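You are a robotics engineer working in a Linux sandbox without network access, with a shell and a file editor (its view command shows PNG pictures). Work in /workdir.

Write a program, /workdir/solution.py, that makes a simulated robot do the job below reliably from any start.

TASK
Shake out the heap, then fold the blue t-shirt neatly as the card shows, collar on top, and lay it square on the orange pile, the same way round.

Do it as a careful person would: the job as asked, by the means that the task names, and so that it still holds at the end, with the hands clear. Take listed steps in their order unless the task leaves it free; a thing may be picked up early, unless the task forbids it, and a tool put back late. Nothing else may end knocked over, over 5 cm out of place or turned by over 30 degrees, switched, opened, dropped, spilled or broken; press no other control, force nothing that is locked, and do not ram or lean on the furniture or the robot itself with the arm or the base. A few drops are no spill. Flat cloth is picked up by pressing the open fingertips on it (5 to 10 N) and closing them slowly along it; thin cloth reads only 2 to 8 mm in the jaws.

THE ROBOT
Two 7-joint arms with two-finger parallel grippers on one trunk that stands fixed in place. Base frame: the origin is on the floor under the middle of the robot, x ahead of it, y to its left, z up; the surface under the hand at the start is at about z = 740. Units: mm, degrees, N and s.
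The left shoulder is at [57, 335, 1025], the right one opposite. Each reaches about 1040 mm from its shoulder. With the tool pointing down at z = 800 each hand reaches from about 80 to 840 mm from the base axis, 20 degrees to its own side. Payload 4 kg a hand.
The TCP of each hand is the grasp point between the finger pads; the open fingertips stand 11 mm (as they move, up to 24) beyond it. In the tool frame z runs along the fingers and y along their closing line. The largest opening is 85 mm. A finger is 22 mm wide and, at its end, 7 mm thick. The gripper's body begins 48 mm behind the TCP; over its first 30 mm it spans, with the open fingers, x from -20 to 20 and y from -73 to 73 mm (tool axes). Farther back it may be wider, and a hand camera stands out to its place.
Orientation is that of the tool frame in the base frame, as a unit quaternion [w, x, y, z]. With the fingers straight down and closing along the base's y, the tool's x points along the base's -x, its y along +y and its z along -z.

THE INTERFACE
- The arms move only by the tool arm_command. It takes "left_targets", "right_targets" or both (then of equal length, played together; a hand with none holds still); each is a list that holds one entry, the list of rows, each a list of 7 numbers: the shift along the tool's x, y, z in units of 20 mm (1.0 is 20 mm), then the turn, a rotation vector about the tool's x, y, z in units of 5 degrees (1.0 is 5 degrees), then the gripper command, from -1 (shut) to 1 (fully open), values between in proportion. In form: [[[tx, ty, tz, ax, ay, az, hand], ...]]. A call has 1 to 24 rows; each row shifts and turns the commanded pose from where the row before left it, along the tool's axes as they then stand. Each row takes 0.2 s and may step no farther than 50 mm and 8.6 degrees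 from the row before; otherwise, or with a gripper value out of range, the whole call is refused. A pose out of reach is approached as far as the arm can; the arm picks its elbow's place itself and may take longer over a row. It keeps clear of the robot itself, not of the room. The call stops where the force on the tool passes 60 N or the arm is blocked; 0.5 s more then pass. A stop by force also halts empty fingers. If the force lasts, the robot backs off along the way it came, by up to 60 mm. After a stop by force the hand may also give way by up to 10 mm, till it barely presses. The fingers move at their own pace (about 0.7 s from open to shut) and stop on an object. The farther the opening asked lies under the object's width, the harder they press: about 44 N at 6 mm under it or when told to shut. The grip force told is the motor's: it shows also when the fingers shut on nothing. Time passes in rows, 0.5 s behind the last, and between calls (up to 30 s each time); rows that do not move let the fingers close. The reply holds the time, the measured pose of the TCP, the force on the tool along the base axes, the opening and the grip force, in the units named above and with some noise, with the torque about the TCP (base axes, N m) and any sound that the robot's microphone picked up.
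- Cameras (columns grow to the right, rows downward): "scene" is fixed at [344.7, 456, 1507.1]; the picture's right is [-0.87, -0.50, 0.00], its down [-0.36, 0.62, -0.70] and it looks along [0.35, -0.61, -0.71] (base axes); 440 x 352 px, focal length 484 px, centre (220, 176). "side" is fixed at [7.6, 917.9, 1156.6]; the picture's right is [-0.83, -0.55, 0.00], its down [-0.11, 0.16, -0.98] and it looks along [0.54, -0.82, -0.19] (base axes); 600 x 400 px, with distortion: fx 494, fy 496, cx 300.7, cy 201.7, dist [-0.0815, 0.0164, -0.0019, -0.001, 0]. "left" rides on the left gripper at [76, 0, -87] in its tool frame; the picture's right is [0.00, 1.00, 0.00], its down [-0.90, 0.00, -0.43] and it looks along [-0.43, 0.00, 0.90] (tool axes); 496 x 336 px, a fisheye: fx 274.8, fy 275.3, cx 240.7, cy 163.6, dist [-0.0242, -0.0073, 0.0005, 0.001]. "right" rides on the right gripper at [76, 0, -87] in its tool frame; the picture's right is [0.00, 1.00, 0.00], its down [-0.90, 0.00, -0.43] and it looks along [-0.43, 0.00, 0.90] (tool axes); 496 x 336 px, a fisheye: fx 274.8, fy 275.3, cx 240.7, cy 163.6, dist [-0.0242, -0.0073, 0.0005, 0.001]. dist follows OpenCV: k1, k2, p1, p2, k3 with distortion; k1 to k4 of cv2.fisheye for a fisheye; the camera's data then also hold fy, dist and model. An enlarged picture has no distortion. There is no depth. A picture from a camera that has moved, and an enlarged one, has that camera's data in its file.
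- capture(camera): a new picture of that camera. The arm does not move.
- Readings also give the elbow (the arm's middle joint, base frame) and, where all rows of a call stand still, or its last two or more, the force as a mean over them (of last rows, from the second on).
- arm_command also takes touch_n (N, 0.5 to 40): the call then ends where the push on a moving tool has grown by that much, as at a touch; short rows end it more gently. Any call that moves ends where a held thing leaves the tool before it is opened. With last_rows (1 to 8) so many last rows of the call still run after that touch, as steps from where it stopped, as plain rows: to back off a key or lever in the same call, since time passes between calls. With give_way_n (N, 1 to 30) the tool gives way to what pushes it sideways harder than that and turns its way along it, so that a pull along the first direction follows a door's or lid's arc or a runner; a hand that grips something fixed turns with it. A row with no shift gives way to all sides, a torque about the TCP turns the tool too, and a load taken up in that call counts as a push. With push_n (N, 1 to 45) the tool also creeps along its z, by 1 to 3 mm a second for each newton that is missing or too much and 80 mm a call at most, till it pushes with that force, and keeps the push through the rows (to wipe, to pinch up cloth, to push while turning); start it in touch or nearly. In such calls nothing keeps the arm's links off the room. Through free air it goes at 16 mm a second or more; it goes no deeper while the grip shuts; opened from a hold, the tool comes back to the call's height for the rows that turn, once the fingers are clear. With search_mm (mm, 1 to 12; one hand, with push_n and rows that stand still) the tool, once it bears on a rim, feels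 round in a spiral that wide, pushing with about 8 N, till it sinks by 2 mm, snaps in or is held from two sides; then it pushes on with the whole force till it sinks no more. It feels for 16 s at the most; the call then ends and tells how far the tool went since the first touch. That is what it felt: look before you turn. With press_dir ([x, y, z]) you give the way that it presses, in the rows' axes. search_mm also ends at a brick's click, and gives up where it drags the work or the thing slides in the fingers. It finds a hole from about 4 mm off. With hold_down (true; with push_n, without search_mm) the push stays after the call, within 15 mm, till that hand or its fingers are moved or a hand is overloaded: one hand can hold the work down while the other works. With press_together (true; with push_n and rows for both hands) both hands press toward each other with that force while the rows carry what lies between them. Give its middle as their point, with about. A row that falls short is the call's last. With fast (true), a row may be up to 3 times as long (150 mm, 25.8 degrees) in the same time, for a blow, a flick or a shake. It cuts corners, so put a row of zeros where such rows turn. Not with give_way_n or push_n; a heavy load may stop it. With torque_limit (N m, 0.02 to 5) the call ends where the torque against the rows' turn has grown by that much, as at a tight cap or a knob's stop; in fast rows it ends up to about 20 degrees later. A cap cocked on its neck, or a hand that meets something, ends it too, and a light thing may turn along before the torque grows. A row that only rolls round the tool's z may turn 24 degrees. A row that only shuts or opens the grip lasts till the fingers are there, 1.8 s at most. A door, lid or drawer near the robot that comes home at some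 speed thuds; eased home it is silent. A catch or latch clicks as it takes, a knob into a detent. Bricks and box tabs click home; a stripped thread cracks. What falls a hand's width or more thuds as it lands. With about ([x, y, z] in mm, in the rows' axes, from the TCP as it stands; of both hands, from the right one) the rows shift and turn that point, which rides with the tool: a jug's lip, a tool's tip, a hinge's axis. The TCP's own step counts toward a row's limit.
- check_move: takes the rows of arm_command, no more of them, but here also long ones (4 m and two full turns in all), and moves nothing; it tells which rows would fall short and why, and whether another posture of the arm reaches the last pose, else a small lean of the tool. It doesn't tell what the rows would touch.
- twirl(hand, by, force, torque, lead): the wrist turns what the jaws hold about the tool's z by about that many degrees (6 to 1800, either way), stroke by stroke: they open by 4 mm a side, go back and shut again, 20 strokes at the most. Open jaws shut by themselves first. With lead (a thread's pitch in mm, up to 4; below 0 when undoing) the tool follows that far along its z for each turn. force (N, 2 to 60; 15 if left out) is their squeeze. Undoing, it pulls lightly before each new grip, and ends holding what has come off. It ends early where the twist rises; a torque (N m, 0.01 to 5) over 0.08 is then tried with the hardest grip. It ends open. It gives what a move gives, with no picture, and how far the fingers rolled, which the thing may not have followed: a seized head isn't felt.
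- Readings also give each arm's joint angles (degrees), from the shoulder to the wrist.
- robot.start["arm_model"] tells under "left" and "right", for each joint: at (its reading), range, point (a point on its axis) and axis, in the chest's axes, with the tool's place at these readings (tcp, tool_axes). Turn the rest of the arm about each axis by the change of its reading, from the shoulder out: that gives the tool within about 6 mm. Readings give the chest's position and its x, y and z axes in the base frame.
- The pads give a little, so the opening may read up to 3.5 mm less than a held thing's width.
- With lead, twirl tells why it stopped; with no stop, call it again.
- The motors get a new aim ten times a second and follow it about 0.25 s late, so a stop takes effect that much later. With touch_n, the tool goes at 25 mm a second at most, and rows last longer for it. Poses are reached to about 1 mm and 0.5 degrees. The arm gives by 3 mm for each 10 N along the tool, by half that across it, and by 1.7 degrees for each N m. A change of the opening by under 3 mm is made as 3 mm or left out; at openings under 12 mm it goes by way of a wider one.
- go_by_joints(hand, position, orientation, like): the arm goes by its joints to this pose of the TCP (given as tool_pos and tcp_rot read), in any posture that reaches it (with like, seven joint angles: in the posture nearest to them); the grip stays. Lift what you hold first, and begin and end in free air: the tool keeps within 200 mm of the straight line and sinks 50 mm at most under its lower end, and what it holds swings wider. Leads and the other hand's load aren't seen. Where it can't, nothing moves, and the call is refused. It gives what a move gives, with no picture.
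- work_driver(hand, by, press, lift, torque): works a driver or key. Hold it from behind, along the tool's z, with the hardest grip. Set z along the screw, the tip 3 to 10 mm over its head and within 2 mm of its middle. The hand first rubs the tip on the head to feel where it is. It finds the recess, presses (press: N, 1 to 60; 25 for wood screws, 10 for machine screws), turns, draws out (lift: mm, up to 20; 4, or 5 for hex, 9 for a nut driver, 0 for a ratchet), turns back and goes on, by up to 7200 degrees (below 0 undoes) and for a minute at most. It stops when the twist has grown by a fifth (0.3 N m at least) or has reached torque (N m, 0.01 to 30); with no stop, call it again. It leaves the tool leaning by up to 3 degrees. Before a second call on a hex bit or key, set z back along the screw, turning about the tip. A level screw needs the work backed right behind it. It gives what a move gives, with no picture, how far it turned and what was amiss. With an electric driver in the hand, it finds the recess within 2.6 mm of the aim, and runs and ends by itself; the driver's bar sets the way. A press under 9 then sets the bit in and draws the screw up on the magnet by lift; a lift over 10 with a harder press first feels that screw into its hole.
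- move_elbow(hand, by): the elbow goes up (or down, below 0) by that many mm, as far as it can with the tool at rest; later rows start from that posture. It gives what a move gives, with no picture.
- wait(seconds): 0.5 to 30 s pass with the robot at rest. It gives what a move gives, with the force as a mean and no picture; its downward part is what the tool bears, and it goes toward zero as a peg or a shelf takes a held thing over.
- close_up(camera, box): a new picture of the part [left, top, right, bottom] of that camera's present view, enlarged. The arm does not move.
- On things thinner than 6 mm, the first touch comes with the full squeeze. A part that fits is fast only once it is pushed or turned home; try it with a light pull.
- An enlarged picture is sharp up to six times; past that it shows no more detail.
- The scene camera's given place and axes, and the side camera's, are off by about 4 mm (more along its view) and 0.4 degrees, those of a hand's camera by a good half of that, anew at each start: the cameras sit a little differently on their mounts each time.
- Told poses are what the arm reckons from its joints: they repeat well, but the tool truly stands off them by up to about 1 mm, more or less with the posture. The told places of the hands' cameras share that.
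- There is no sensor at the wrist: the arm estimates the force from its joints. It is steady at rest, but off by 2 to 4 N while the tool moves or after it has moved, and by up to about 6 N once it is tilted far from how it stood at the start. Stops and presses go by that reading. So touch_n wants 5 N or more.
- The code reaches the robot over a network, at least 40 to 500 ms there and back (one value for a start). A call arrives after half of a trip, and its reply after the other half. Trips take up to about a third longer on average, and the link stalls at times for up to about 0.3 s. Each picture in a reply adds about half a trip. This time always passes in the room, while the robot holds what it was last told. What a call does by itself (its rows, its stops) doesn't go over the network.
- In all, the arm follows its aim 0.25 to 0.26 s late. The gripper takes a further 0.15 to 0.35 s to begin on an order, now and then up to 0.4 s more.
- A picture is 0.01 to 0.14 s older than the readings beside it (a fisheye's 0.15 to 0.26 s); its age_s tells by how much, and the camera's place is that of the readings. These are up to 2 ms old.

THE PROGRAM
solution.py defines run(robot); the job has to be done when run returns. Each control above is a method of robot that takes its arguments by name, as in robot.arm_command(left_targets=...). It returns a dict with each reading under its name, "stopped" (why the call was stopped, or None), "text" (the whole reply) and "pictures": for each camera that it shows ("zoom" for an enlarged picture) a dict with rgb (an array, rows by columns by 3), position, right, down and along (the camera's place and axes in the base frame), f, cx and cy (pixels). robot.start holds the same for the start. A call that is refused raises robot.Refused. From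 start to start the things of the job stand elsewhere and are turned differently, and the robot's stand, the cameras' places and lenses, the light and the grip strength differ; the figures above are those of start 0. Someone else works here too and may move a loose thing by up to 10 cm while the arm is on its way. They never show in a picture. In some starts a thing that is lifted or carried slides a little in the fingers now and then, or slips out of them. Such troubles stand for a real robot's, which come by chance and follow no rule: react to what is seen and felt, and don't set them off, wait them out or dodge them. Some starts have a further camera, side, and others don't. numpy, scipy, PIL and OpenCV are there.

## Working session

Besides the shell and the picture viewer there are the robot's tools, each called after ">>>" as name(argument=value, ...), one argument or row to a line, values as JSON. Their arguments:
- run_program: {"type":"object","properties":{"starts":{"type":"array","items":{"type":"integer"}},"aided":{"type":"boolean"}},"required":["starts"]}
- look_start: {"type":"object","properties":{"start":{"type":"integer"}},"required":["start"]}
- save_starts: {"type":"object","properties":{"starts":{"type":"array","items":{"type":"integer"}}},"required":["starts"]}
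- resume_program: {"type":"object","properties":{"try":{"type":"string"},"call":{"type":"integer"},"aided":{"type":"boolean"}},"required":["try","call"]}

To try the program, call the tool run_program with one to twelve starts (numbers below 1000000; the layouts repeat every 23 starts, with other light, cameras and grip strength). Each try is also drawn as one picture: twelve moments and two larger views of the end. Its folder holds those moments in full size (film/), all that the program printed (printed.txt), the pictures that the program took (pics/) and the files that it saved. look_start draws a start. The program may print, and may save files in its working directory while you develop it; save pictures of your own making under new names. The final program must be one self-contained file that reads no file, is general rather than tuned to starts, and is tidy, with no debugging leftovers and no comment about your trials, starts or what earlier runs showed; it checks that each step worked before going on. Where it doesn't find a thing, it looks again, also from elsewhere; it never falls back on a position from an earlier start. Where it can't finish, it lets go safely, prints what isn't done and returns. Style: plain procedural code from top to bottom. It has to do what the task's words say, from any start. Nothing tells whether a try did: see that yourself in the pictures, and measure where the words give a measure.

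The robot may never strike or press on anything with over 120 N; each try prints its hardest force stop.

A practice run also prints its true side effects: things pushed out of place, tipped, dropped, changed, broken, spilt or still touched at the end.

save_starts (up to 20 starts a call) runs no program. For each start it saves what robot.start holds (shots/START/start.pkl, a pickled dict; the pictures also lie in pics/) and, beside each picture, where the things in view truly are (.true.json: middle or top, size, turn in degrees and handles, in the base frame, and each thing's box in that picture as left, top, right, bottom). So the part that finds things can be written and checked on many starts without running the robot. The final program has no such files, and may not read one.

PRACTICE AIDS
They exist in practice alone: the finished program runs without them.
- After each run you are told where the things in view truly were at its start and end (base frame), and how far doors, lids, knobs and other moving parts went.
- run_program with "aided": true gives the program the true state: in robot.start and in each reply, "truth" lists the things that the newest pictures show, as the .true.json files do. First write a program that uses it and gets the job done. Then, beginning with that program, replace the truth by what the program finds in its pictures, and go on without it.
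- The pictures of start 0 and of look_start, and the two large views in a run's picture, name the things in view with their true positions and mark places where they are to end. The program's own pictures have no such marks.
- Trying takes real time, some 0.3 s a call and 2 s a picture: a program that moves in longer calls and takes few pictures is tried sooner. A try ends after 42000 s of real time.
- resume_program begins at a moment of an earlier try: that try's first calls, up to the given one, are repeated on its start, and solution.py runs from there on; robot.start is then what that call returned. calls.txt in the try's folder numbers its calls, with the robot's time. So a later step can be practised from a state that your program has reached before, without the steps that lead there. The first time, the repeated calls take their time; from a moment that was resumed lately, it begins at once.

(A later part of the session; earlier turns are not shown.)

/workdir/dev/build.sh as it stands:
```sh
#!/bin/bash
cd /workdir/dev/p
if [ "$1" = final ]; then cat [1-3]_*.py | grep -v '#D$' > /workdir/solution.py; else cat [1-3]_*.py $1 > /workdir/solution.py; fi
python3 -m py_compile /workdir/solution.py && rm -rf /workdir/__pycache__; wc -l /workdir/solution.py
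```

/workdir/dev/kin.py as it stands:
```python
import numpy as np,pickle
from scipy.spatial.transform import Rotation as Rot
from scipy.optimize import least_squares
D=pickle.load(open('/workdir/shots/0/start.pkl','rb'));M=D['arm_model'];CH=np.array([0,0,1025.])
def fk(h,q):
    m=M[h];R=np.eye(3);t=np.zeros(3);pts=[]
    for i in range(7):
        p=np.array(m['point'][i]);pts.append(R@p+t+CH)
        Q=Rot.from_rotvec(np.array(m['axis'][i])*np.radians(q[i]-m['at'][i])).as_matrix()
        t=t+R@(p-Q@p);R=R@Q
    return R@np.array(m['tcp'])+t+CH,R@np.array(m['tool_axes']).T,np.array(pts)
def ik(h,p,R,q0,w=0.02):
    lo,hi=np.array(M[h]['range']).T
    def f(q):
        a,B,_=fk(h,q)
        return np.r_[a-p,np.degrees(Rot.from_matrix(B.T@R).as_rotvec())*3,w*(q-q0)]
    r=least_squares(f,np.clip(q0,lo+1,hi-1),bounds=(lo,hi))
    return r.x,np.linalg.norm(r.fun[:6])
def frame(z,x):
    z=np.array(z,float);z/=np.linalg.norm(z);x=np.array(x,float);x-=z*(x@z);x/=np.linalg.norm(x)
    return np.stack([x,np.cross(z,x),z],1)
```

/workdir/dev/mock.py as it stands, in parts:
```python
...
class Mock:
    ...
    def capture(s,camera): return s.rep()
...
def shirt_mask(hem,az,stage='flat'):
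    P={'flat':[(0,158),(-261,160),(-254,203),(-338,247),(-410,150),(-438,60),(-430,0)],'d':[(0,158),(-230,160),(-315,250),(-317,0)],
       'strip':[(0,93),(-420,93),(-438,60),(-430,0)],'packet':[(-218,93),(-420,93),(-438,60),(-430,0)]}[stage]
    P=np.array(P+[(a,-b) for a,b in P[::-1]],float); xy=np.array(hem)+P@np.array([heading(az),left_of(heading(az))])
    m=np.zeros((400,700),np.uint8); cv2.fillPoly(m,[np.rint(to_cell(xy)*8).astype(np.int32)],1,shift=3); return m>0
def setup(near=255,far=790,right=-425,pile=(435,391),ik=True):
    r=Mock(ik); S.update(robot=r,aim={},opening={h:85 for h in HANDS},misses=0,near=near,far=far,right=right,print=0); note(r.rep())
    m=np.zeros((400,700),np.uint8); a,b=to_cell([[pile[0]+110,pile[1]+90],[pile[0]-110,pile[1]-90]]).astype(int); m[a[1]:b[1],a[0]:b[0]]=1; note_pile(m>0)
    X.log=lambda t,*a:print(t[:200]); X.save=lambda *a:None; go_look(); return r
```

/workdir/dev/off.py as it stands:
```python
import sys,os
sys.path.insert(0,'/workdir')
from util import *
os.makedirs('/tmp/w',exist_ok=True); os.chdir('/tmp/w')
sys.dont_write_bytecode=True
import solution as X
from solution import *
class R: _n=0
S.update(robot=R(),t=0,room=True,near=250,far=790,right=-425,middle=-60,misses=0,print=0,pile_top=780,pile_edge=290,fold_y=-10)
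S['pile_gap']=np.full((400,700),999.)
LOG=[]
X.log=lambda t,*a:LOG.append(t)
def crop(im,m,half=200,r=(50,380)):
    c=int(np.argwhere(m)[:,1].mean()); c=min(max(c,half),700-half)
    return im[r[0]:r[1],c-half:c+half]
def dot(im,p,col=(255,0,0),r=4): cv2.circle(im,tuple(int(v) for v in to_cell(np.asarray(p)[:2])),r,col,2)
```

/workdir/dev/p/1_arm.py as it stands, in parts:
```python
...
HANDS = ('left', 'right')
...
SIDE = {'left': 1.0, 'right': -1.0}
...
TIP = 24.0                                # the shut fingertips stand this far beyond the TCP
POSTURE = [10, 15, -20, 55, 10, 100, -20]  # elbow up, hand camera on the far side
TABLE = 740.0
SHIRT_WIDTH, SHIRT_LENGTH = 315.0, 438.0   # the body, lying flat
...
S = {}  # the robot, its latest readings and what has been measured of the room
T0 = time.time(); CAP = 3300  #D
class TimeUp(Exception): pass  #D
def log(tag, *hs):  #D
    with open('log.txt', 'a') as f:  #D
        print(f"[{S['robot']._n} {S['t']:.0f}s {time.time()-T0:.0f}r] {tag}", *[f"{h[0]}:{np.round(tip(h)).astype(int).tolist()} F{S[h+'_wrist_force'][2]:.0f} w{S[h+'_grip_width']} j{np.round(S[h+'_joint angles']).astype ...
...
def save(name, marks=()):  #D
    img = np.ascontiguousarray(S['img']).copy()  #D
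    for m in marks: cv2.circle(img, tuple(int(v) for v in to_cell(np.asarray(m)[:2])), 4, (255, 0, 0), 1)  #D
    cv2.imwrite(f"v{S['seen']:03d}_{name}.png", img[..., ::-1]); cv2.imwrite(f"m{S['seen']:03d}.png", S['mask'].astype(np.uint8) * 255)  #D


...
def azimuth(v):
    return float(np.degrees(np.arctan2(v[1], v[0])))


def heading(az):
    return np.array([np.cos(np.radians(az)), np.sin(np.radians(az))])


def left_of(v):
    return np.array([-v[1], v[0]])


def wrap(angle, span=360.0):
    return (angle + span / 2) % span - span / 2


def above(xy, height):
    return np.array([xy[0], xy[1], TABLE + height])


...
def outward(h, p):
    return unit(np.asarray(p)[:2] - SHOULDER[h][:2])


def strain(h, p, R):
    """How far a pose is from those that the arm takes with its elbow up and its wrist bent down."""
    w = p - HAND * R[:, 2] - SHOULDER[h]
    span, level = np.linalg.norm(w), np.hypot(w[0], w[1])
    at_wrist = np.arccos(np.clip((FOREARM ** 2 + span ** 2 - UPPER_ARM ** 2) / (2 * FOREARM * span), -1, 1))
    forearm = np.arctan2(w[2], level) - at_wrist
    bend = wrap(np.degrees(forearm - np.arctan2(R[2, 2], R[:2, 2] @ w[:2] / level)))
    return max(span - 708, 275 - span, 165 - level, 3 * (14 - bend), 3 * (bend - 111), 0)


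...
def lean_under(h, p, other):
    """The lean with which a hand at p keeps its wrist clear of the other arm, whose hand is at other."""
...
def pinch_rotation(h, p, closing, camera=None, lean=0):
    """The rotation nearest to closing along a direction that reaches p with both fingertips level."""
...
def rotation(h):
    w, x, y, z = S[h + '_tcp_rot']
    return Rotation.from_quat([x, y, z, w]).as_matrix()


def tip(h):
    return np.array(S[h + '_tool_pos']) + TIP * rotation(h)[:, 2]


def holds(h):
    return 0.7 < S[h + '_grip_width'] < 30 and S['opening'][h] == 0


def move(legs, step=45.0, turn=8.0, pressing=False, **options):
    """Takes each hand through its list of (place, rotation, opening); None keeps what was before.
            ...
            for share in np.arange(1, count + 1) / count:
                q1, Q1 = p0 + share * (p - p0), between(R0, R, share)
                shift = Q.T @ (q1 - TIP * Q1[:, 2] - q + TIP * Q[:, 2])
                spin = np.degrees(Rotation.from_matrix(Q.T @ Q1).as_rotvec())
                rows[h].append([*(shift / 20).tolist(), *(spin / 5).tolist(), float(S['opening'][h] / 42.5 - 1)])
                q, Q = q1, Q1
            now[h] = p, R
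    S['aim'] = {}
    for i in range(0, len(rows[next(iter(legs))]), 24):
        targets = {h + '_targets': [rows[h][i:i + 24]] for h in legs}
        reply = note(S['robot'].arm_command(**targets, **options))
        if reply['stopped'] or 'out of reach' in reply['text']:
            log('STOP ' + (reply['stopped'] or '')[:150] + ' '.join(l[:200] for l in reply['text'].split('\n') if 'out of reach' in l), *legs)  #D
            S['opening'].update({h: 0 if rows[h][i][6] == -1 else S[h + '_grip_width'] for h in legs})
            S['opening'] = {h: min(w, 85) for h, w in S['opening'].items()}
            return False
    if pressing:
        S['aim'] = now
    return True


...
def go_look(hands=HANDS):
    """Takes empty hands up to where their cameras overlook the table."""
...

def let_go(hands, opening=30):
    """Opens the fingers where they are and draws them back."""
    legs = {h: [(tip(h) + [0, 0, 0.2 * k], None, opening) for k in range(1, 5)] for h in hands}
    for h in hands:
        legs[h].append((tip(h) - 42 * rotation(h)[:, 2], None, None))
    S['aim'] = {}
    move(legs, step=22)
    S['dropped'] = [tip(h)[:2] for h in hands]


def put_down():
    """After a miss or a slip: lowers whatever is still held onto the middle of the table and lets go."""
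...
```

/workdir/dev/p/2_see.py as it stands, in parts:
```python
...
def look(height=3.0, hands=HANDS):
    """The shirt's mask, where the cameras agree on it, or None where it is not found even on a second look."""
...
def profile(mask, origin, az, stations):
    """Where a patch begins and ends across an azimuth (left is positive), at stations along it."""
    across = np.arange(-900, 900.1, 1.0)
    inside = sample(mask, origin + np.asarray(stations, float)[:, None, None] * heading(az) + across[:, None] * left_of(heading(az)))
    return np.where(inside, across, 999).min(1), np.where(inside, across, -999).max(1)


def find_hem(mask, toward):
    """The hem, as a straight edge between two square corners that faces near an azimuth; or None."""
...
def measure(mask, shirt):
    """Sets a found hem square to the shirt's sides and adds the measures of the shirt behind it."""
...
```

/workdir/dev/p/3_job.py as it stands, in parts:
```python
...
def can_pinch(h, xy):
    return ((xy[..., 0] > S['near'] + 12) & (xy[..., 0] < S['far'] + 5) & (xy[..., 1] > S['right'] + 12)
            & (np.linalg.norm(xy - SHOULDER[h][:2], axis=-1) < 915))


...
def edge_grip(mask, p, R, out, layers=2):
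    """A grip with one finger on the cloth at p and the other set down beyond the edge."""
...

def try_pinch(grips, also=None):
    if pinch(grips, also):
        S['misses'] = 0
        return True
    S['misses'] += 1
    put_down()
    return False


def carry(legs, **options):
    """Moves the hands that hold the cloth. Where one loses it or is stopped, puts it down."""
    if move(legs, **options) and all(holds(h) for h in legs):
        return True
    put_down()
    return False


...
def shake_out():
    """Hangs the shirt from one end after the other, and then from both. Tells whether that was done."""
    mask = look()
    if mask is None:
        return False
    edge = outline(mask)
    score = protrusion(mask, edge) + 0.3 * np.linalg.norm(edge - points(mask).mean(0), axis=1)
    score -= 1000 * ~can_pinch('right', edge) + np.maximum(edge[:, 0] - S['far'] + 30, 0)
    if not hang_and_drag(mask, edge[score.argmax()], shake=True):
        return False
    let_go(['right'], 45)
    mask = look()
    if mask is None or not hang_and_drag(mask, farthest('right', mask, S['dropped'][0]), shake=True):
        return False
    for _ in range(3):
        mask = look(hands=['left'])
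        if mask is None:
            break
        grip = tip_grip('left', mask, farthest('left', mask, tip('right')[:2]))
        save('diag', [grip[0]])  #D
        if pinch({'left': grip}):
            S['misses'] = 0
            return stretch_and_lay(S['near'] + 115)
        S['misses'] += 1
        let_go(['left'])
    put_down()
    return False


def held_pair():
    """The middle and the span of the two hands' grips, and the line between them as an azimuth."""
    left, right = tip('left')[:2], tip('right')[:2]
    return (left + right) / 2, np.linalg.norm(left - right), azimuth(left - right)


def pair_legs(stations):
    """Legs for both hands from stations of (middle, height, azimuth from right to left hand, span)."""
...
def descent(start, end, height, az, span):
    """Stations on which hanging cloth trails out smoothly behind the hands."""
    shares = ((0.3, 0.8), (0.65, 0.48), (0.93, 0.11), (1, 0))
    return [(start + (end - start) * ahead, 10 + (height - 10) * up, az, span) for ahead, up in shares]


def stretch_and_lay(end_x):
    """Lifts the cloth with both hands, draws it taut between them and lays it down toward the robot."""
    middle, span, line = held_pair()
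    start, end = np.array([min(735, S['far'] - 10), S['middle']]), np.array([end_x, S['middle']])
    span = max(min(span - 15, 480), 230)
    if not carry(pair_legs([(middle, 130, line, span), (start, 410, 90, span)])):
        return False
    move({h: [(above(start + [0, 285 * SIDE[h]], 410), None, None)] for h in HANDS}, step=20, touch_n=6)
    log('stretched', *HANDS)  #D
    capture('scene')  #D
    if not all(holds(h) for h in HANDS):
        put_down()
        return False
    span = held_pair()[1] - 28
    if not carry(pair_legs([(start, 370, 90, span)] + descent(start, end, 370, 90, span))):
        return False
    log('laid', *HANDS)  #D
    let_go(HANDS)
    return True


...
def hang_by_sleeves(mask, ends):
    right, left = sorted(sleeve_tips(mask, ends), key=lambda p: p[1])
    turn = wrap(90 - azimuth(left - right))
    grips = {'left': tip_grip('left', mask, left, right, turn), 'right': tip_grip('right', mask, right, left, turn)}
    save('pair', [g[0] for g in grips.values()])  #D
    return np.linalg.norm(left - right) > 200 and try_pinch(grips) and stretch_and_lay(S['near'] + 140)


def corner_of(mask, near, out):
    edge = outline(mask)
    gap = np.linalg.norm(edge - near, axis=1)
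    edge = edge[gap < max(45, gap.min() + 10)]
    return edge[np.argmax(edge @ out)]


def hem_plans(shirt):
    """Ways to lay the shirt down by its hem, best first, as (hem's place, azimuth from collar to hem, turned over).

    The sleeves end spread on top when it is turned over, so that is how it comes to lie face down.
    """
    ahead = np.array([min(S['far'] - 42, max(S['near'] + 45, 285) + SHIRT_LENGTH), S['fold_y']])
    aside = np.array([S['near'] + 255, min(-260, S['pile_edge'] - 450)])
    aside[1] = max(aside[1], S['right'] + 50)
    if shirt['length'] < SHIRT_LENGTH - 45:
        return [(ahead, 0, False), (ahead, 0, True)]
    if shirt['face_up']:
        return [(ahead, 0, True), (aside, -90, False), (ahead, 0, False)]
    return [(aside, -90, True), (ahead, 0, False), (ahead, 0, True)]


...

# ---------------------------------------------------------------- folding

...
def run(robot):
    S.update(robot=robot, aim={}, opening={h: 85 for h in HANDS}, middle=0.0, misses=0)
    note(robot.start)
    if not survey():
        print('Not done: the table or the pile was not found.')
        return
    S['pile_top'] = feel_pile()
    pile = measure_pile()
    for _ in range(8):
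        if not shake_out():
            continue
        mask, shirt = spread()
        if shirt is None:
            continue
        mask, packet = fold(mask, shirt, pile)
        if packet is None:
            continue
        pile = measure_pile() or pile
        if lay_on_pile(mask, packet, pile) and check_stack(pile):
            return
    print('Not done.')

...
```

View /tmp/a.png

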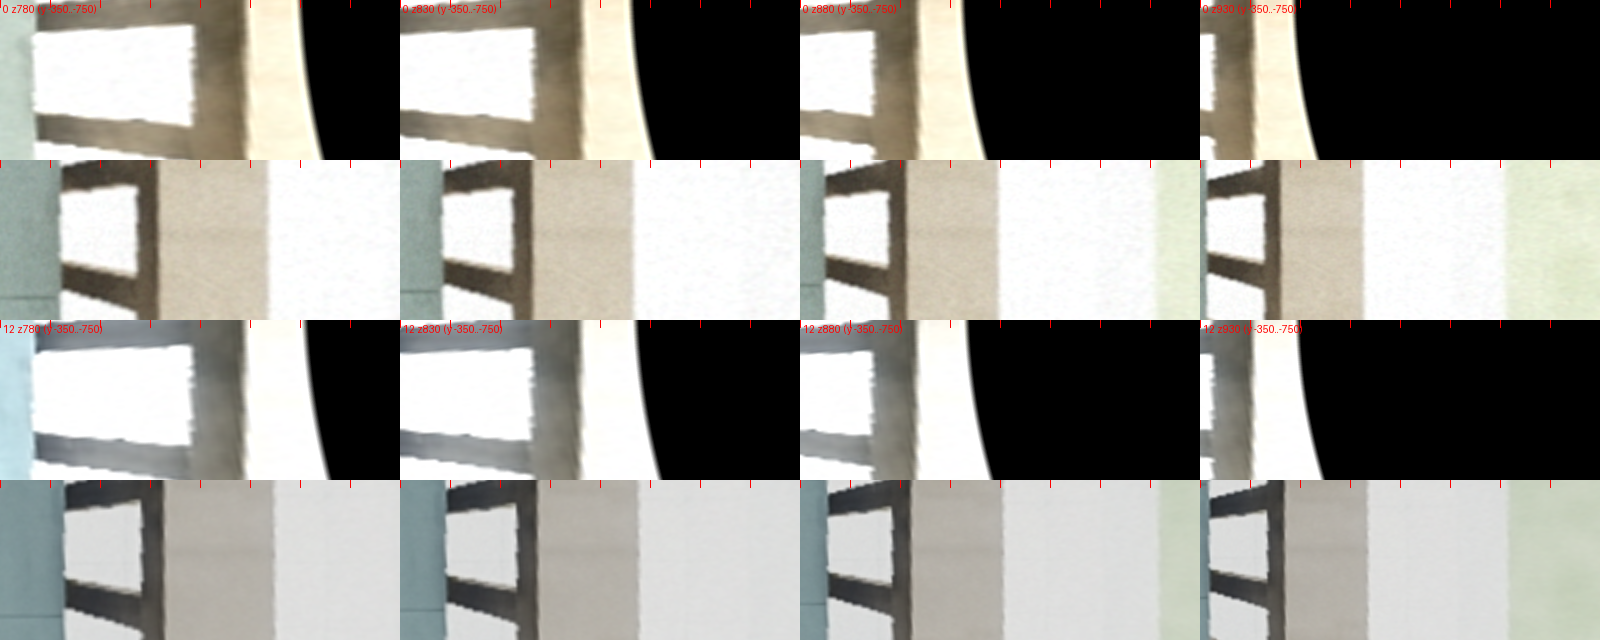

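```bash
cd /workdir/dev; python3 - <<'E'
s=open('p/1_arm.py').read()
s=s.replace('''POSTURE =''','''HULL = np.array([[x, side * y, z] for x, y, z in ((122, 25, -95), (122, 25, -135), (25, 75, -75), (-25, 75, -75))
                 for side in (-1, 1)])    # the outermost points of a hand and its camera, from the fingertips
POSTURE =''')
s=s.replace('''def strain(h, p, R):
    """How far a pose is from those that the arm takes with its elbow up and its wrist bent down."""
''','''def crowding(p, R):
    """How far the hand would reach into the railing beside the table or into the card."""
    x, y, height = (p + HULL @ R.T - [0, 0, TABLE]).T
    return max(np.minimum(S['right'] - 15 - y, 175 - height).max(),
               np.minimum(x - S['far'] - 0.35 * height, 290 - height).max())


def strain(h, p, R):
    """How far a pose is from those that have room and that the arm takes with its elbow up and wrist bent down."""
''')
s=s.replace("3 * (bend - 111), 0)","3 * (bend - 111), crowding(p, R), 0)")
s=s.replace('''    for i in range(0, len(rows[next(iter(legs))]), 24):
        targets = {h + '_targets': [rows[h][i:i + 24]] for h in legs}
''','''    for end in range(len(rows[next(iter(legs))]), 0, -24)[::-1]:
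        targets = {h + '_targets': [rows[h][max(end - 24, 0):end]] for h in legs}
''')
s=s.replace('''            S['opening'].update({h: 0 if rows[h][i][6] == -1 else S[h + '_grip_width'] for h in legs})
            S['opening'] = {h: min(w, 85) for h, w in S['opening'].items()}
''','''            for h in legs:
                width = min(S[h + '_grip_width'], 85)
                S['opening'][h] = 0 if width < 12 else width
''')
s=s.replace('''def let_go(hands, opening=30):
    """Opens the fingers where they are and draws them back."""
    legs = {h: [(tip(h) + [0, 0, 0.2 * k], None, opening) for k in range(1, 5)] for h in hands}
    for h in hands:
        legs[h].append((tip(h) - 42 * rotation(h)[:, 2], None, None))
    S['aim'] = {}
    move(legs, step=22)
    S['dropped'] = [tip(h)[:2] for h in hands]
''','''def let_go(hands, opening=30, stroke=(0, 0)):
    """Opens the fingers where they are, strokes the edge that they held down flat, and draws them back."""
    S['dropped'] = [tip(h)[:2] for h in hands]
    legs = {h: [(tip(h) + [0, 0, 0.2 * k], None, opening) for k in range(1, 5)] for h in hands}
    for h in hands:
        end = tip(h) + [*stroke, 1]
        legs[h] += [(end, None, None), (end - 42 * rotation(h)[:, 2], None, None)]
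    S['aim'] = {}
    move(legs, step=22)
''')
open('p/1_arm.py','w').write(s)

s=open('p/3_job.py').read()
s=s.replace("return stretch_and_lay(S['near'] + 115)","return stretch_and_lay(S['near'] + 115, 515)")
s=s.replace("stretch_and_lay(S['near'] + 140)","stretch_and_lay(S['near'] + 140, 470)")
s=s.replace('''def stretch_and_lay(end_x):''','''def stretch_and_lay(end_x, widest):''')
s=s.replace("span = max(min(span - 15, 480), 230)","span = max(min(span - 15, widest - 40), 230)")
s=s.replace("above(start + [0, 285 * SIDE[h]], 410), None, None)] for h in HANDS}, step=20, touch_n=6)","above(start + [0, widest / 2 * SIDE[h]], 410), None, None)] for h in HANDS}, step=20, touch_n=5)")
s=s.replace("    capture('scene')  #D\n","")
s=s.replace("span = held_pair()[1] - 28","span = held_pair()[1] - 24")
a=s.index("def hem_plans"); b=s.index("# ---------------------------------------------------------------- folding")
s=s[:a]+'''def hem_place():
    """Where the middle of the hem lies for folding, with the collar toward the robot."""
    return np.array([min(S['far'] - 42, max(S['near'] + 45, 285) + SHIRT_LENGTH), S['fold_y']])


def hold_and_lay(mask, places, closings, outs, edge_az, length, goal, az, over):
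    """Lifts the shirt by two places along the edge that faces edge_az, and lays it down with that edge facing az.

    places, closings, outs: for the edge's right and left end, where to pinch, the way to close and the way off the cloth.
    length is what hangs below the hands, goal the point between them at the end; over turns the shirt over.
    """
    turn = wrap(az - edge_az + 180 * over)
    order = (1, 0) if heading(edge_az + 90 + turn / 2)[1] > 0 else (0, 1)
    grips = {}
    for h, i in zip(HANDS, order):
        camera = (azimuth(outward(h, places[i])) + azimuth(outward(h, goal)) - turn) / 2
        R = pinch_rotation(h, places[i], closings[i], camera, lean_under(h, places[i], places[1 - i]))
        grips[h] = edge_grip(mask, places[i], R, outs[i])
    save(f'{"hem" if length > 400 else "sh"}{az}{"f" if over else "n"}', [g[0] for g in grips.values()])  #D
    if not all(can_pinch(h, grips[h][0]) for h in HANDS) or not try_pinch(grips):
        return False
    middle, span, line = held_pair()
    span = min(span + 6, np.linalg.norm(places[0] - places[1]) + 8, SHIRT_WIDTH - 22)
    start, height = goal - (length + 42) * heading(az), length + 20
    start[0] = max(start[0], 235)
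    peeled = np.clip(middle - 0.7 * length * heading(edge_az), [380, -200], [600, 100])
    stations = [(middle + 0.15 * (peeled - middle), 0.3 * height, line, span),
                (middle + 0.6 * (peeled - middle), 0.66 * height, line + 0.3 * turn, span),
                (peeled, height + 10, line + 0.6 * turn, span)]
    line += wrap(az + 90 - line - turn, 180) + turn
    stations.append((start, height, line, span))
    if not carry(pair_legs(stations)):
        return False
    log('hung', *HANDS)  #D
    if length < 400: capture('scene')  #D
    if not carry(pair_legs(descent(start, goal, height, held_pair()[2] + wrap(line - held_pair()[2]), span))):
        return False
    log('laid', *HANDS)  #D
    return True


def hang_by_hem(mask, shirt, ahead):
    """Lays the shirt out flat from the corners of its hem, with the hem ahead or to the right."""
    back, side = heading(shirt['az']), left_of(heading(shirt['az']))
    inset = 17 + 4 * min(S['misses'], 3)
    outs = [back - side, back + side]
    places = [corner_of(mask, shirt['hem'] + s * side * SHIRT_WIDTH / 2, out) - inset * out for s, out in zip((-1, 1), outs)]
    aside = np.array([S['near'] + 255, max(min(-260, S['pile_edge'] - 470), S['right'] + 50)])
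    goal, az = (hem_place(), 0) if ahead else (aside, -90)
    goal = goal - (inset + 8) * heading(az)
    if not hold_and_lay(mask, places, [side, side], outs, shirt['az'], SHIRT_LENGTH - inset, goal, az, False):
        return False
    let_go(HANDS)
    S['hem_toward'] = az
    return True


def hang_by_shoulders(mask, shirt):
    """Lays the flat shirt out face down from its shoulders, which lets the sleeves fall open."""
    back, side = heading(shirt['az']), left_of(heading(shirt['az']))
    across, inset = np.array([-135.0, 135.0]), 19 + 4 * min(S['misses'], 3)
    across *= [1, 0.87, 1.1][int(S['pile_place'][0] // 8) % 3]; log(f'across {across}')  #D
    lengths = profile(mask, shirt['hem'], shirt['az'] + 90, across)[1] - inset
    places = [shirt['hem'] + u * side - length * back for u, length in zip(across[::-1], lengths[::-1])]
    length = SHIRT_LENGTH - 35 - inset
    goal = hem_place() - [length, 0]
    if not hold_and_lay(mask, places, [back, back], [-back, -back], shirt['az'] + 180, length, goal, 180, shirt['face_up']):
        return False
    let_go(HANDS, 36, (-22, 0))
    S['hem_toward'] = 0
    return True


def lies_ready(shirt):
    return (not shirt['face_up'] and abs(shirt['az']) < 15 and abs(shirt['length'] - SHIRT_LENGTH) < 22
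            and shirt['hem_waves'] < 22 and shirt['side_waves'] < 25 and min(shirt['sleeves']) > 195
            and min(shirt['shoulders']) > SHIRT_LENGTH - 65)


def open_out():
    """Opens the doubled shirt by its sleeves until its hem shows. Returns its mask and measures, or None twice."""
    ends = S['dropped']
    for tries_left in range(4, -1, -1):
        mask = look()
        if mask is None:
            break
        shirt = find_hem(mask, 0)
        if shirt:
            return mask, measure(mask, shirt)
        if tries_left and hang_by_sleeves(mask, ends):
            ends = S['dropped']
        elif S['lost']:
            break
    return None, None


def spread():
    """Brings the shaken-out shirt to lie flat and face down, its collar toward the robot. Returns its mask and measures."""
    mask, shirt = open_out()
    by_hem, face_down, S['hem_toward'] = True, False, 0
    for _ in range(10):
        if shirt is None or lies_ready(shirt):
            return mask, shirt
        if by_hem or (shirt['face_up'] and abs(shirt['az']) < 45):
            by_hem = not hang_by_hem(mask, shirt, face_down and not shirt['face_up'])
        else:
            by_hem = face_down = hang_by_shoulders(mask, shirt)
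        mask = look()
        shirt = None if mask is None else find_hem(mask, S['hem_toward'])
        shirt = shirt and measure(mask, shirt)
        if not shirt: save('nohem')  #D
    return None, None


'''+s[b:]
s=s.replace('''def try_pinch(grips, also=None):
    if pinch''','''def try_pinch(grips, also=None):
    S['lost'] = False
    if pinch''')
s=s.replace('''    if not all(holds(h) for h in HANDS):
        put_down()
        return False
    span = held''','''    span = held''')
s=s.replace('''    span = held_pair()[1] - 24
    if not carry(''','''    span = held_pair()[1] - 24
    if not carry(''')
s=s.replace('''    if move(legs, **options) and all(holds(h) for h in legs):
        return True
    put_down()
''','''    if all(holds(h) for h in legs) and move(legs, **options) and all(holds(h) for h in legs):
        return True
    S['lost'] = True
    put_down()
''')
s=s.replace("middle=0.0, misses=0)","middle=0.0, misses=0, lost=False)")
open('p/3_job.py','w').write(s)
s=open('p/1_arm.py').read().replace("CAP = 3300","CAP = 3400"); open('p/1_arm.py','w').write(s)
E
./build.sh; python3 - <<'E'
from mock import *
for near,pile_c,right in ((255,(482,194),-625),(205,(381,392),-425)):
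    r=setup(near,near+520,right,pile_c); print('=======',S['fold_y'])
    m=shirt_mask((near+350,S['middle']),2,'d'); sh=measure(m,find_hem(m,0)); hang_by_hem(m,sh,False); go_look()
    hem=(near+255,min(-260,S['pile_edge']-470))
    for up in (2000,0):
        print('== shoulders',up)
        m=shirt_mask(hem,-90); S['print']=up; sh=measure(m,find_hem(m,-90)); hang_by_shoulders(m,sh); go_look()
E
```

```text
1031 /workdir/solution.py
  call 1 rows 5 t2 l[445,60,1290] j[32,23,-20,34,19,115,-41] r[445,-320,1290] j[-7,6,-10,57,2,105,-3] gap 380 j6min 105 j7max 41 
======= -194.0
hem misfit 3.1 az 2.0
measure hem=[605.0, -260.0] az=2.0 misfit=3.0 length=318.0 hem_waves=1.0 side_waves=14.0 shoulders=[316.0, 317.0] sleeves=[251.0, 250.0] face_up=FalseTraceback (most recent call last):
  File "<stdin>", line 4, in <module>
  File "/workdir/solution.py", line 797, in hang_by_hem
    if not hold_and_lay(mask, places, [side, side], outs, shirt['az'], SHIRT_LENGTH - inset, goal, az, False):
           ~~~~~~~~~~~~^^^^^^^^^^^^^^^^^^^^^^^^^^^^^^^^^^^^^^^^^^^^^^^^^^^^^^^^^^^^^^^^^^^^^^^^^^^^^^^^^^^^^^
  File "/workdir/solution.py", line 766, in hold_and_lay
    if not all(can_pinch(h, grips[h][0]) for h in HANDS) or not try_pinch(grips):
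           ~~~^^^^^^^^^^^^^^^^^^^^^^^^^^^^^^^^^^^^^^^^^^
  File "/workdir/solution.py", line 766, in <genexpr>
    if not all(can_pinch(h, grips[h][0]) for h in HANDS) or not try_pinch(grips):
               ~~~~~~~~~^^^^^^^^^^^^^^^^
  File "/workdir/solution.py", line 582, in can_pinch
    & (np.linalg.norm(xy - SHOULDER[h][:2], axis=-1) < 915))
                      ~~~^~~~~~~~~~~~~~~~~
ValueError: operands could not be broadcast together with shapes (3,) (2,) 
```

```bash
cd /workdir/dev; sed -i 's/can_pinch(h, grips\[h\]\[0\])/can_pinch(h, grips[h][0][:2])/' p/3_job.py; ./build.sh; python3 - <<'E'
from mock import *
for near,pile_c,right in ((255,(482,194),-625),(205,(381,392),-425)):
    r=setup(near,near+520,right,pile_c); print('=======',S['fold_y'])
    m=shirt_mask((near+350,S['middle']),2,'d'); sh=measure(m,find_hem(m,0)); hang_by_hem(m,sh,False); go_look()
    hem=(near+255,min(-260,S['pile_edge']-470))
    for up in (2000,0):
        print('== shoulders',up)
        m=shirt_mask(hem,-90); S['print']=up; sh=measure(m,find_hem(m,-90)); hang_by_shoulders(m,sh); go_look()
E
```

```text
1031 /workdir/solution.py
  call 1 rows 5 t2 l[445,60,1290] j[32,23,-20,34,19,115,-41] r[445,-320,1290] j[-7,6,-10,57,2,105,-3] gap 380 j6min 105 j7max 41 
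======= -194.0
hem misfit 3.1 az 2.0
measure hem=[605.0, -260.0] az=2.0 misfit=3.0 length=318.0 hem_waves=1.0 side_waves=14.0 shoulders=[316.0, 317.0] sleeves=[251.0, 250.0] face_up=False
  call 2 rows 20 t6 l[584,-120,763] j[36,70,-18,40,18,72,-49] r[592,-402,763] j[-11,50,-5,87,6,44,5] gap 282 j6min 44 j7max 50 
pinch
  call 3 rows 2 t8 l[568,-114,830] j[35,63,-18,43,17,76,-50] r[577,-399,830] j[-11,42,-6,88,5,51,6] gap 284 j6min 47 j7max 50 
  call 4 rows 24 t13 l[647,127,1204] j[8,36,-36,34,25,95,62] r[361,117,1204] j[35,21,-36,59,16,84,-156] gap 200 j6min 54 j7max 156 
hung
  call 5 rows 16 t17 l[645,-329,770] j[42,78,-27,33,35,38,27] r[366,-339,774] j[-9,31,-9,133,18,15,-108] gap 212 j6min 15 j7max 153 
laid
  call 6 rows 7 t19 l[629,-311,805] j[40,70,-25,44,36,35,23] r[365,-339,817] j[-13,24,-14,131,14,25,-104] gap 221 j6min 15 j7max 108 
  call 7 rows 19 t24 l[445,60,1290] j[36,22,-11,34,14,114,-38] r[445,-320,1290] j[-31,8,-42,56,8,105,-7] gap 159 j6min 31 j7max 101 
== shoulders 2000
hem misfit 2.6 az -90.0
measure hem=[510.0, -365.0] az=-90.0 misfit=3.0 length=439.0 hem_waves=0.0 side_waves=2.0 shoulders=[423.0, 423.0] sleeves=[244.0, 247.0] face_up=True
across [-135.  135.]
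  call 8 rows 23 t29 l[369,31,764] j[55,38,4,120,32,16,-82] r[645,31,763] j[23,72,-32,40,32,73,-44] gap 233 j6min 14 j7max 82 
pinch
  call 9 rows 23 t34 l[761,-49,1162] j[19,47,-35,32,32,66,52] r[764,-332,1166] j[-7,41,-22,32,17,82,-95] gap 263 j6min 20 j7max 95 
hung
  call 10 rows 16 t38 l[349,-56,774] j[35,47,-29,98,31,43,4] r[349,-332,774] j[-9,31,-11,135,23,15,-112] gap 276 j6min 15 j7max 112 
laid
  call 11 rows 8 t40 l[327,-56,817] j[35,42,-31,99,29,47,3] r[327,-332,817] j[-15,22,-18,137,17,23,-108] gap 276 j6min 12 j7max 113 
  call 12 rows 18 t45 l[445,60,1290] j[35,22,-13,34,16,114,-39] r[445,-320,1290] j[-33,8,-45,56,9,105,-8] gap 276 j6min 30 j7max 103 
== shoulders 0
hem misfit 2.6 az -90.0
measure hem=[510.0, -365.0] az=-90.0 misfit=3.0 length=439.0 hem_waves=0.0 side_waves=2.0 shoulders=[423.0, 423.0] sleeves=[244.0, 247.0] face_up=False
across [-135.  135.]
  call 13 rows 22 t50 l[645,31,763] j[23,64,-11,53,11,64,-33] r[367,31,764] j[42,46,-28,112,72,39,-124] gap 238 j6min 39 j7max 124 
pinch
  call 14 rows 23 t55 l[761,-49,1162] j[28,44,1,33,-2,63,-118] r[764,-332,1166] j[-16,53,-87,31,75,95,72] gap 246 j6min 36 j7max 118 
hung
  call 15 rows 16 t59 l[349,-56,774] j[54,43,1,99,-2,38,-149] r[349,-332,774] j[-48,70,-84,134,79,73,7] gap 276 j6min 38 j7max 149 
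laid
  call 16 rows 8 t61 l[327,-56,817] j[56,38,2,100,-2,43,-151] r[327,-332,817] j[-51,65,-92,136,71,74,8] gap 276 j6min 37 j7max 151 
  call 17 rows 19 t66 l[445,60,1290] j[33,22,-18,34,18,115,-40] r[445,-320,1290] j[-49,23,-96,55,35,112,-28] gap 276 j6min 47 j7max 151 
  call 1 rows 3 t1 l[445,160,1290] j[15,13,-20,48,12,108,-29] r[445,-220,1290] j[6,9,-18,53,8,106,-20] gap 380 j6min 106 j7max 29 
======= 0
hem misfit 3.1 az 2.0
measure hem=[555.0, -60.0] az=2.0 misfit=3.0 length=318.0 hem_waves=1.0 side_waves=14.0 shoulders=[316.0, 317.0] sleeves=[249.0, 252.0] face_up=False
  call 2 rows 20 t6 l[534,80,763] j[19,50,-14,87,16,45,-42] r[542,-202,763] j[8,47,-11,95,13,40,-24] gap 282 j6min 39 j7max 42 
pinch
  call 3 rows 24 t12 l[601,229,1205] j[0,36,-36,31,24,110,71] r[312,219,1203] j[52,25,-26,53,14,79,-163] gap 174 j6min 43 j7max 163 
hung
  call 4 rows 16 t15 l[600,-231,773] j[39,73,-29,35,31,61,33] r[317,-235,774] j[14,31,-8,136,14,16,-127] gap 194 j6min 16 j7max 162 
laid
  call 5 rows 7 t18 l[592,-223,815] j[38,69,-29,39,31,62,32] r[318,-234,817] j[11,23,-12,134,11,26,-123] gap 212 j6min 16 j7max 127 
  call 6 rows 19 t22 l[445,160,1290] j[21,12,-11,49,10,108,-28] r[445,-220,1290] j[-6,10,-34,53,12,107,-23] gap 147 j6min 33 j7max 121 
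== shoulders 2000
hem misfit 2.6 az -90.0
measure hem=[460.0, -261.0] az=-90.0 misfit=3.0 length=439.0 hem_waves=0.0 side_waves=4.0 shoulders=[423.0, 423.0] sleeves=[245.0, 246.0] face_up=True
across [-148.5  148.5]
  call 7 rows 7 t24 l[402,151,1127] j[20,5,-12,88,6,80,-33] r[496,-110,1127] j[-2,21,-45,73,19,81,16] gap 281 j6min 80 j7max 33 
  call 8 rows 24 t30 l[311,131,763] j[33,34,-6,130,12,16,-50] r[607,131,763] j[30,77,-50,35,53,78,123] gap 220 j6min 15 j7max 128 
pinch
  call 9 rows 1 t30 l[311,118,804] j[33,27,-9,130,10,21,-50] r[607,117,804] j[29,74,-51,35,51,81,124] gap 251 j6min 21 j7max 124 
  call 10 rows 24 t36 l[716,149,1166] j[8,40,-25,34,19,86,68] r[716,-149,1166] j[3,43,-45,33,35,88,63] gap 269 j6min 25 j7max 128 
hung
  call 11 rows 16 t40 l[299,147,774] j[27,32,-14,133,25,17,26] r[299,-146,774] j[16,35,-29,133,46,22,5] gap 293 j6min 17 j7max 67 
laid
  call 12 rows 8 t42 l[277,147,817] j[24,24,-20,134,19,25,29] r[277,-146,817] j[11,28,-38,133,36,29,11] gap 293 j6min 15 j7max 29 
  call 13 rows 18 t46 l[445,160,1290] j[25,12,-5,49,8,108,-27] r[445,-220,1290] j[-1,9,-28,53,10,107,-22] gap 293 j6min 32 j7max 33 
== shoulders 0
hem misfit 2.6 az -90.0
measure hem=[460.0, -261.0] az=-90.0 misfit=3.0 length=439.0 hem_waves=0.0 side_waves=4.0 shoulders=[423.0, 423.0] sleeves=[245.0, 246.0] face_up=False
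across [-148.5  148.5]
  call 14 rows 22 t52 l[608,131,763] j[18,54,-4,75,4,51,-22] r[301,129,763] j[63,48,-19,106,71,40,-126] gap 258 j6min 40 j7max 126 
pinch
  call 15 rows 24 t57 l[716,149,1166] j[19,38,13,35,-10,85,-102] r[716,-149,1166] j[-1,51,-85,33,72,98,66] gap 245 j6min 35 j7max 117 
hung
  call 16 rows 16 t61 l[299,147,774] j[41,31,5,134,-10,16,-118] r[299,-146,774] j[-9,64,-77,132,77,64,-17] gap 293 j6min 16 j7max 118 
laid
  call 17 rows 8 t63 l[277,147,817] j[47,22,9,135,-8,24,-122] r[277,-146,817] j[-10,59,-85,133,69,66,-17] gap 293 j6min 14 j7max 122 
  call 18 rows 19 t68 l[445,160,1290] j[28,12,-1,49,7,108,-26] r[445,-220,1290] j[-26,22,-87,52,37,114,-40] gap 293 j6min 31 j7max 125 
```

>>> run_program(
  starts=[0,3,4,6,7,8,10,13,14,16,17,18],
  aided=true,
)

```text
start 0: the program ran to its end; ended at 384 s after 116 calls; force stops 0; side effects: none; picture: runs/019_start0/film.png
truly, at the start (base frame, mm): blue t-shirt middle [573.0, 13.0, 768.0], its own corners (two of the hem, then the upper outer ends) [[522.0, 55.0, 742.0], [513.0, -37.0, 742.0], [530.0, -74.0, 741.0], [566.0, 106.0, 741.0]], the middle of its top edge [656.0, -46.0, 742.0], 20% lying open; folded orange t-shirt middle [435.0, 391.0, 771.0], turned -94.0 degrees; folded orange t-shirt middle [445.0, 391.0, 750.0], turned -96.0 degrees
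truly, at the end (base frame, mm): blue t-shirt middle [483.0, -38.0, 746.0], its own corners (two of the hem, then the upper outer ends) [[362.0, -250.0, 745.0], [651.0, -262.0, 748.0], [649.0, 39.0, 741.0], [351.0, 25.0, 742.0]], the middle of its top edge [467.0, 157.0, 742.0], 87% lying open

start 3: the program ran to its end; ended at 424 s after 133 calls; force stops 0; side effects: fair tee is still touched; picture: runs/019_start3/film.png
truly, at the start (base frame, mm): blue t-shirt middle [616.0, -102.0, 768.0], its own corners (two of the hem, then the upper outer ends) [[551.0, -108.0, 742.0], [608.0, -179.0, 742.0], [646.0, -194.0, 741.0], [546.0, -41.0, 741.0]], the middle of its top edge [717.0, -86.0, 742.0], 20% lying open; folded orange t-shirt middle [491.0, 294.0, 771.0], turned -94.0 degrees; folded orange t-shirt middle [501.0, 293.0, 750.0], turned -97.0 degrees
truly, at the end (base frame, mm): blue t-shirt middle [447.0, -339.0, 757.0], its own corners (two of the hem, then the upper outer ends) [[466.0, -186.0, 748.0], [512.0, -161.0, 778.0], [516.0, -390.0, 749.0], [494.0, -346.0, 769.0]], the middle of its top edge [442.0, -445.0, 766.0], 27% lying open

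start 4: the program ran to its end; ended at 330 s after 107 calls; force stops 0; side effects: none; picture: runs/019_start4/film.png
truly, at the start (base frame, mm): blue t-shirt middle [633.0, -65.0, 768.0], its own corners (two of the hem, then the upper outer ends) [[573.0, -39.0, 742.0], [589.0, -129.0, 742.0], [616.0, -160.0, 741.0], [600.0, 22.0, 741.0]], the middle of its top edge [729.0, -99.0, 742.0], 20% lying open; folded orange t-shirt middle [453.0, 392.0, 771.0], turned -83.0 degrees; folded orange t-shirt middle [464.0, 401.0, 750.0], turned -86.0 degrees
truly, at the end (base frame, mm): blue t-shirt middle [464.0, 393.0, 797.0], its own corners (two of the hem, then the upper outer ends) [[552.0, 460.0, 783.0], [552.0, 406.0, 794.0], [503.0, 420.0, 791.0], [485.0, 376.0, 795.0]], the middle of its top edge [567.0, 389.0, 791.0], 25% lying open; folded orange t-shirt middle [453.0, 392.0, 771.0], turned -83.0 degrees; folded orange t-shirt middle [464.0, 401.0, 750.0], turned -86.0 degrees

start 6: the program ran to its end; ended at 338 s after 114 calls; force stops 0; side effects: none; picture: runs/019_start6/film.png
truly, at the start (base frame, mm): blue t-shirt middle [588.0, -43.0, 768.0], its own corners (two of the hem, then the upper outer ends) [[527.0, -18.0, 742.0], [545.0, -108.0, 742.0], [573.0, -139.0, 741.0], [553.0, 43.0, 741.0]], the middle of its top edge [684.0, -75.0, 742.0], 20% lying open; folded orange t-shirt middle [449.0, 394.0, 771.0], turned -89.0 degrees; folded orange t-shirt middle [459.0, 398.0, 750.0], turned -91.0 degrees
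truly, at the end (base frame, mm): blue t-shirt middle [465.0, 399.0, 797.0], its own corners (two of the hem, then the upper outer ends) [[566.0, 437.0, 772.0], [562.0, 388.0, 789.0], [471.0, 364.0, 790.0], [558.0, 499.0, 750.0]], the middle of its top edge [535.0, 406.0, 788.0], 26% lying open; folded orange t-shirt middle [449.0, 394.0, 771.0], turned -89.0 degrees; folded orange t-shirt middle [459.0, 398.0, 750.0], turned -91.0 degrees

start 7: the program ran to its end; ended at 388 s after 114 calls; force stops 0; side effects: none; picture: runs/019_start7/film.png
truly, at the start (base frame, mm): blue t-shirt middle [589.0, -161.0, 768.0], its own corners (two of the hem, then the upper outer ends) [[524.0, -150.0, 742.0], [563.0, -234.0, 742.0], [596.0, -257.0, 741.0], [535.0, -84.0, 741.0]], the middle of its top edge [690.0, -169.0, 742.0], 20% lying open; folded orange t-shirt middle [442.0, 292.0, 771.0], turned -81.0 degrees; folded orange t-shirt middle [454.0, 303.0, 750.0], turned -84.0 degrees; folding card middle [827.0, -29.0, 873.0], turned -92.0 degrees
truly, at the end (base frame, mm): blue t-shirt middle [465.0, -106.0, 745.0], its own corners (two of the hem, then the upper outer ends) [[690.0, 48.0, 742.0], [686.0, -251.0, 750.0], [360.0, -258.0, 741.0], [382.0, 96.0, 743.0]], the middle of its top edge [267.0, -101.0, 743.0], 90% lying open

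start 8: the program ran to its end; ended at 291 s after 97 calls; force stops 0; side effects: none; picture: runs/019_start8/film.png
truly, at the start (base frame, mm): blue t-shirt middle [653.0, -99.0, 768.0], its own corners (two of the hem, then the upper outer ends) [[600.0, -61.0, 742.0], [597.0, -153.0, 742.0], [616.0, -189.0, 741.0], [640.0, -7.0, 741.0]], the middle of its top edge [740.0, -153.0, 742.0], 20% lying open; folded orange t-shirt middle [421.0, 292.0, 771.0], turned -97.0 degrees; folded orange t-shirt middle [431.0, 288.0, 750.0], turned -100.0 degrees
truly, at the end (base frame, mm): blue t-shirt middle [445.0, 289.0, 798.0], its own corners (two of the hem, then the upper outer ends) [[529.0, 351.0, 790.0], [532.0, 241.0, 768.0], [545.0, 179.0, 742.0], [461.0, 276.0, 799.0]], the middle of its top edge [520.0, 295.0, 795.0], 28% lying open; folded orange t-shirt middle [421.0, 292.0, 771.0], turned -97.0 degrees; folded orange t-shirt middle [431.0, 288.0, 750.0], turned -100.0 degrees

start 10: the program ran to its end; ended at 216 s after 68 calls; force stops 8, the hardest at 98 N; side effects: none; picture: runs/019_start10/film.png
truly, at the start (base frame, mm): blue t-shirt middle [625.0, -125.0, 768.0], its own corners (two of the hem, then the upper outer ends) [[560.0, -126.0, 742.0], [613.0, -201.0, 742.0], [650.0, -218.0, 741.0], [559.0, -59.0, 741.0]], the middle of its top edge [727.0, -115.0, 742.0], 21% lying open; folded orange t-shirt middle [435.0, 340.0, 771.0], turned -89.0 degrees; folded orange t-shirt middle [445.0, 344.0, 750.0], turned -92.0 degrees
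truly, at the end (base frame, mm): blue t-shirt middle [484.0, -333.0, 760.0], its own corners (two of the hem, then the upper outer ends) [[392.0, -388.0, 742.0], [522.0, -216.0, 743.0], [527.0, -253.0, 741.0], [493.0, -312.0, 773.0]], the middle of its top edge [541.0, -366.0, 795.0], 27% lying open; folded orange t-shirt middle [435.0, 340.0, 771.0], turned -89.0 degrees
Not done.

start 13: the program ran to its end; ended at 313 s after 85 calls; force stops 8, the hardest at 94 N; side effects: fair tee is still touched; picture: runs/019_start13/film.png
truly, at the start (base frame, mm): blue t-shirt middle [663.0, -152.0, 768.0], its own corners (two of the hem, then the upper outer ends) [[601.0, -131.0, 742.0], [626.0, -220.0, 742.0], [655.0, -248.0, 741.0], [623.0, -68.0, 741.0]], the middle of its top edge [762.0, -178.0, 742.0], 20% lying open; folded orange t-shirt middle [453.0, 295.0, 771.0], turned -90.0 degrees; folded orange t-shirt middle [463.0, 298.0, 750.0], turned -92.0 degrees
truly, at the end (base frame, mm): blue t-shirt middle [515.0, -412.0, 767.0], its own corners (two of the hem, then the upper outer ends) [[482.0, -489.0, 753.0], [511.0, -362.0, 741.0], [472.0, -407.0, 741.0], [583.0, -447.0, 741.0]], the middle of its top edge [529.0, -480.0, 744.0], 19% lying open
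Not done.

start 14: the program ran to its end; ended at 428 s after 137 calls; force stops 0; side effects: none; picture: runs/019_start14/film.png
truly, at the start (base frame, mm): blue t-shirt middle [577.0, -137.0, 768.0], its own corners (two of the hem, then the upper outer ends) [[514.0, -121.0, 742.0], [544.0, -207.0, 742.0], [576.0, -234.0, 741.0], [531.0, -56.0, 741.0]], the middle of its top edge [677.0, -155.0, 742.0], 21% lying open; folded orange t-shirt middle [442.0, 295.0, 771.0], turned -95.0 degrees; folded orange t-shirt middle [452.0, 293.0, 750.0], turned -98.0 degrees
truly, at the end (base frame, mm): blue t-shirt middle [417.0, -162.0, 746.0], its own corners (two of the hem, then the upper outer ends) [[364.0, 105.0, 746.0], [527.0, -130.0, 746.0], [365.0, -424.0, 760.0], [588.0, -33.0, 743.0]], the middle of its top edge [512.0, -280.0, 742.0], 57% lying open

start 16: the program ran to its end; ended at 314 s after 106 calls; force stops 0; side effects: none; picture: runs/019_start16/film.png
truly, at the start (base frame, mm): blue t-shirt middle [602.0, -101.0, 768.0], its own corners (two of the hem, then the upper outer ends) [[536.0, -95.0, 742.0], [581.0, -175.0, 742.0], [616.0, -196.0, 741.0], [543.0, -28.0, 741.0]], the middle of its top edge [703.0, -102.0, 742.0], 20% lying open; folded orange t-shirt middle [417.0, 342.0, 771.0], turned -88.0 degrees; folded orange t-shirt middle [428.0, 348.0, 750.0], turned -90.0 degrees
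truly, at the end (base frame, mm): blue t-shirt middle [414.0, 344.0, 796.0], its own corners (two of the hem, then the upper outer ends) [[507.0, 415.0, 795.0], [509.0, 334.0, 789.0], [442.0, 369.0, 786.0], [434.0, 317.0, 794.0]], the middle of its top edge [518.0, 333.0, 793.0], 25% lying open; folded orange t-shirt middle [417.0, 342.0, 771.0], turned -88.0 degrees; folded orange t-shirt middle [428.0, 348.0, 750.0], turned -90.0 degrees

start 17: the program ran to its end; ended at 406 s after 124 calls; force stops 0; side effects: none; picture: runs/019_start17/film.png
truly, at the start (base frame, mm): blue t-shirt middle [586.0, -188.0, 768.0], its own corners (two of the hem, then the upper outer ends) [[527.0, -160.0, 742.0], [541.0, -251.0, 742.0], [566.0, -283.0, 741.0], [556.0, -100.0, 741.0]], the middle of its top edge [681.0, -224.0, 742.0], 20% lying open; folded orange t-shirt middle [482.0, 194.0, 771.0], turned -94.0 degrees; folded orange t-shirt middle [492.0, 194.0, 750.0], turned -96.0 degrees
truly, at the end (base frame, mm): blue t-shirt middle [473.0, 200.0, 799.0], its own corners (two of the hem, then the upper outer ends) [[591.0, 250.0, 790.0], [558.0, 203.0, 805.0], [477.0, 181.0, 802.0], [459.0, 189.0, 810.0]], the middle of its top edge [576.0, 200.0, 790.0], 23% lying open; folded orange t-shirt middle [482.0, 194.0, 771.0], turned -94.0 degrees; folded orange t-shirt middle [492.0, 194.0, 750.0], turned -96.0 degrees

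start 18: the program ran to its end; ended at 553 s after 164 calls; force stops 0; side effects: none; picture: runs/019_start18/film.png
truly, at the start (base frame, mm): blue t-shirt middle [555.0, -72.0, 768.0], its own corners (two of the hem, then the upper outer ends) [[504.0, -30.0, 742.0], [495.0, -122.0, 742.0], [512.0, -159.0, 741.0], [548.0, 21.0, 741.0]], the middle of its top edge [638.0, -131.0, 742.0], 20% lying open; folded orange t-shirt middle [381.0, 392.0, 771.0], turned -73.0 degrees; folded orange t-shirt middle [390.0, 404.0, 750.0], turned -76.0 degrees; folding card middle [820.0, 93.0, 873.0], turned -91.0 degrees
truly, at the end (base frame, mm): blue t-shirt middle [449.0, -2.0, 744.0], its own corners (two of the hem, then the upper outer ends) [[680.0, 164.0, 743.0], [660.0, -149.0, 742.0], [364.0, -196.0, 752.0], [357.0, 173.0, 741.0]], the middle of its top edge [255.0, -6.0, 742.0], 92% lying open
```

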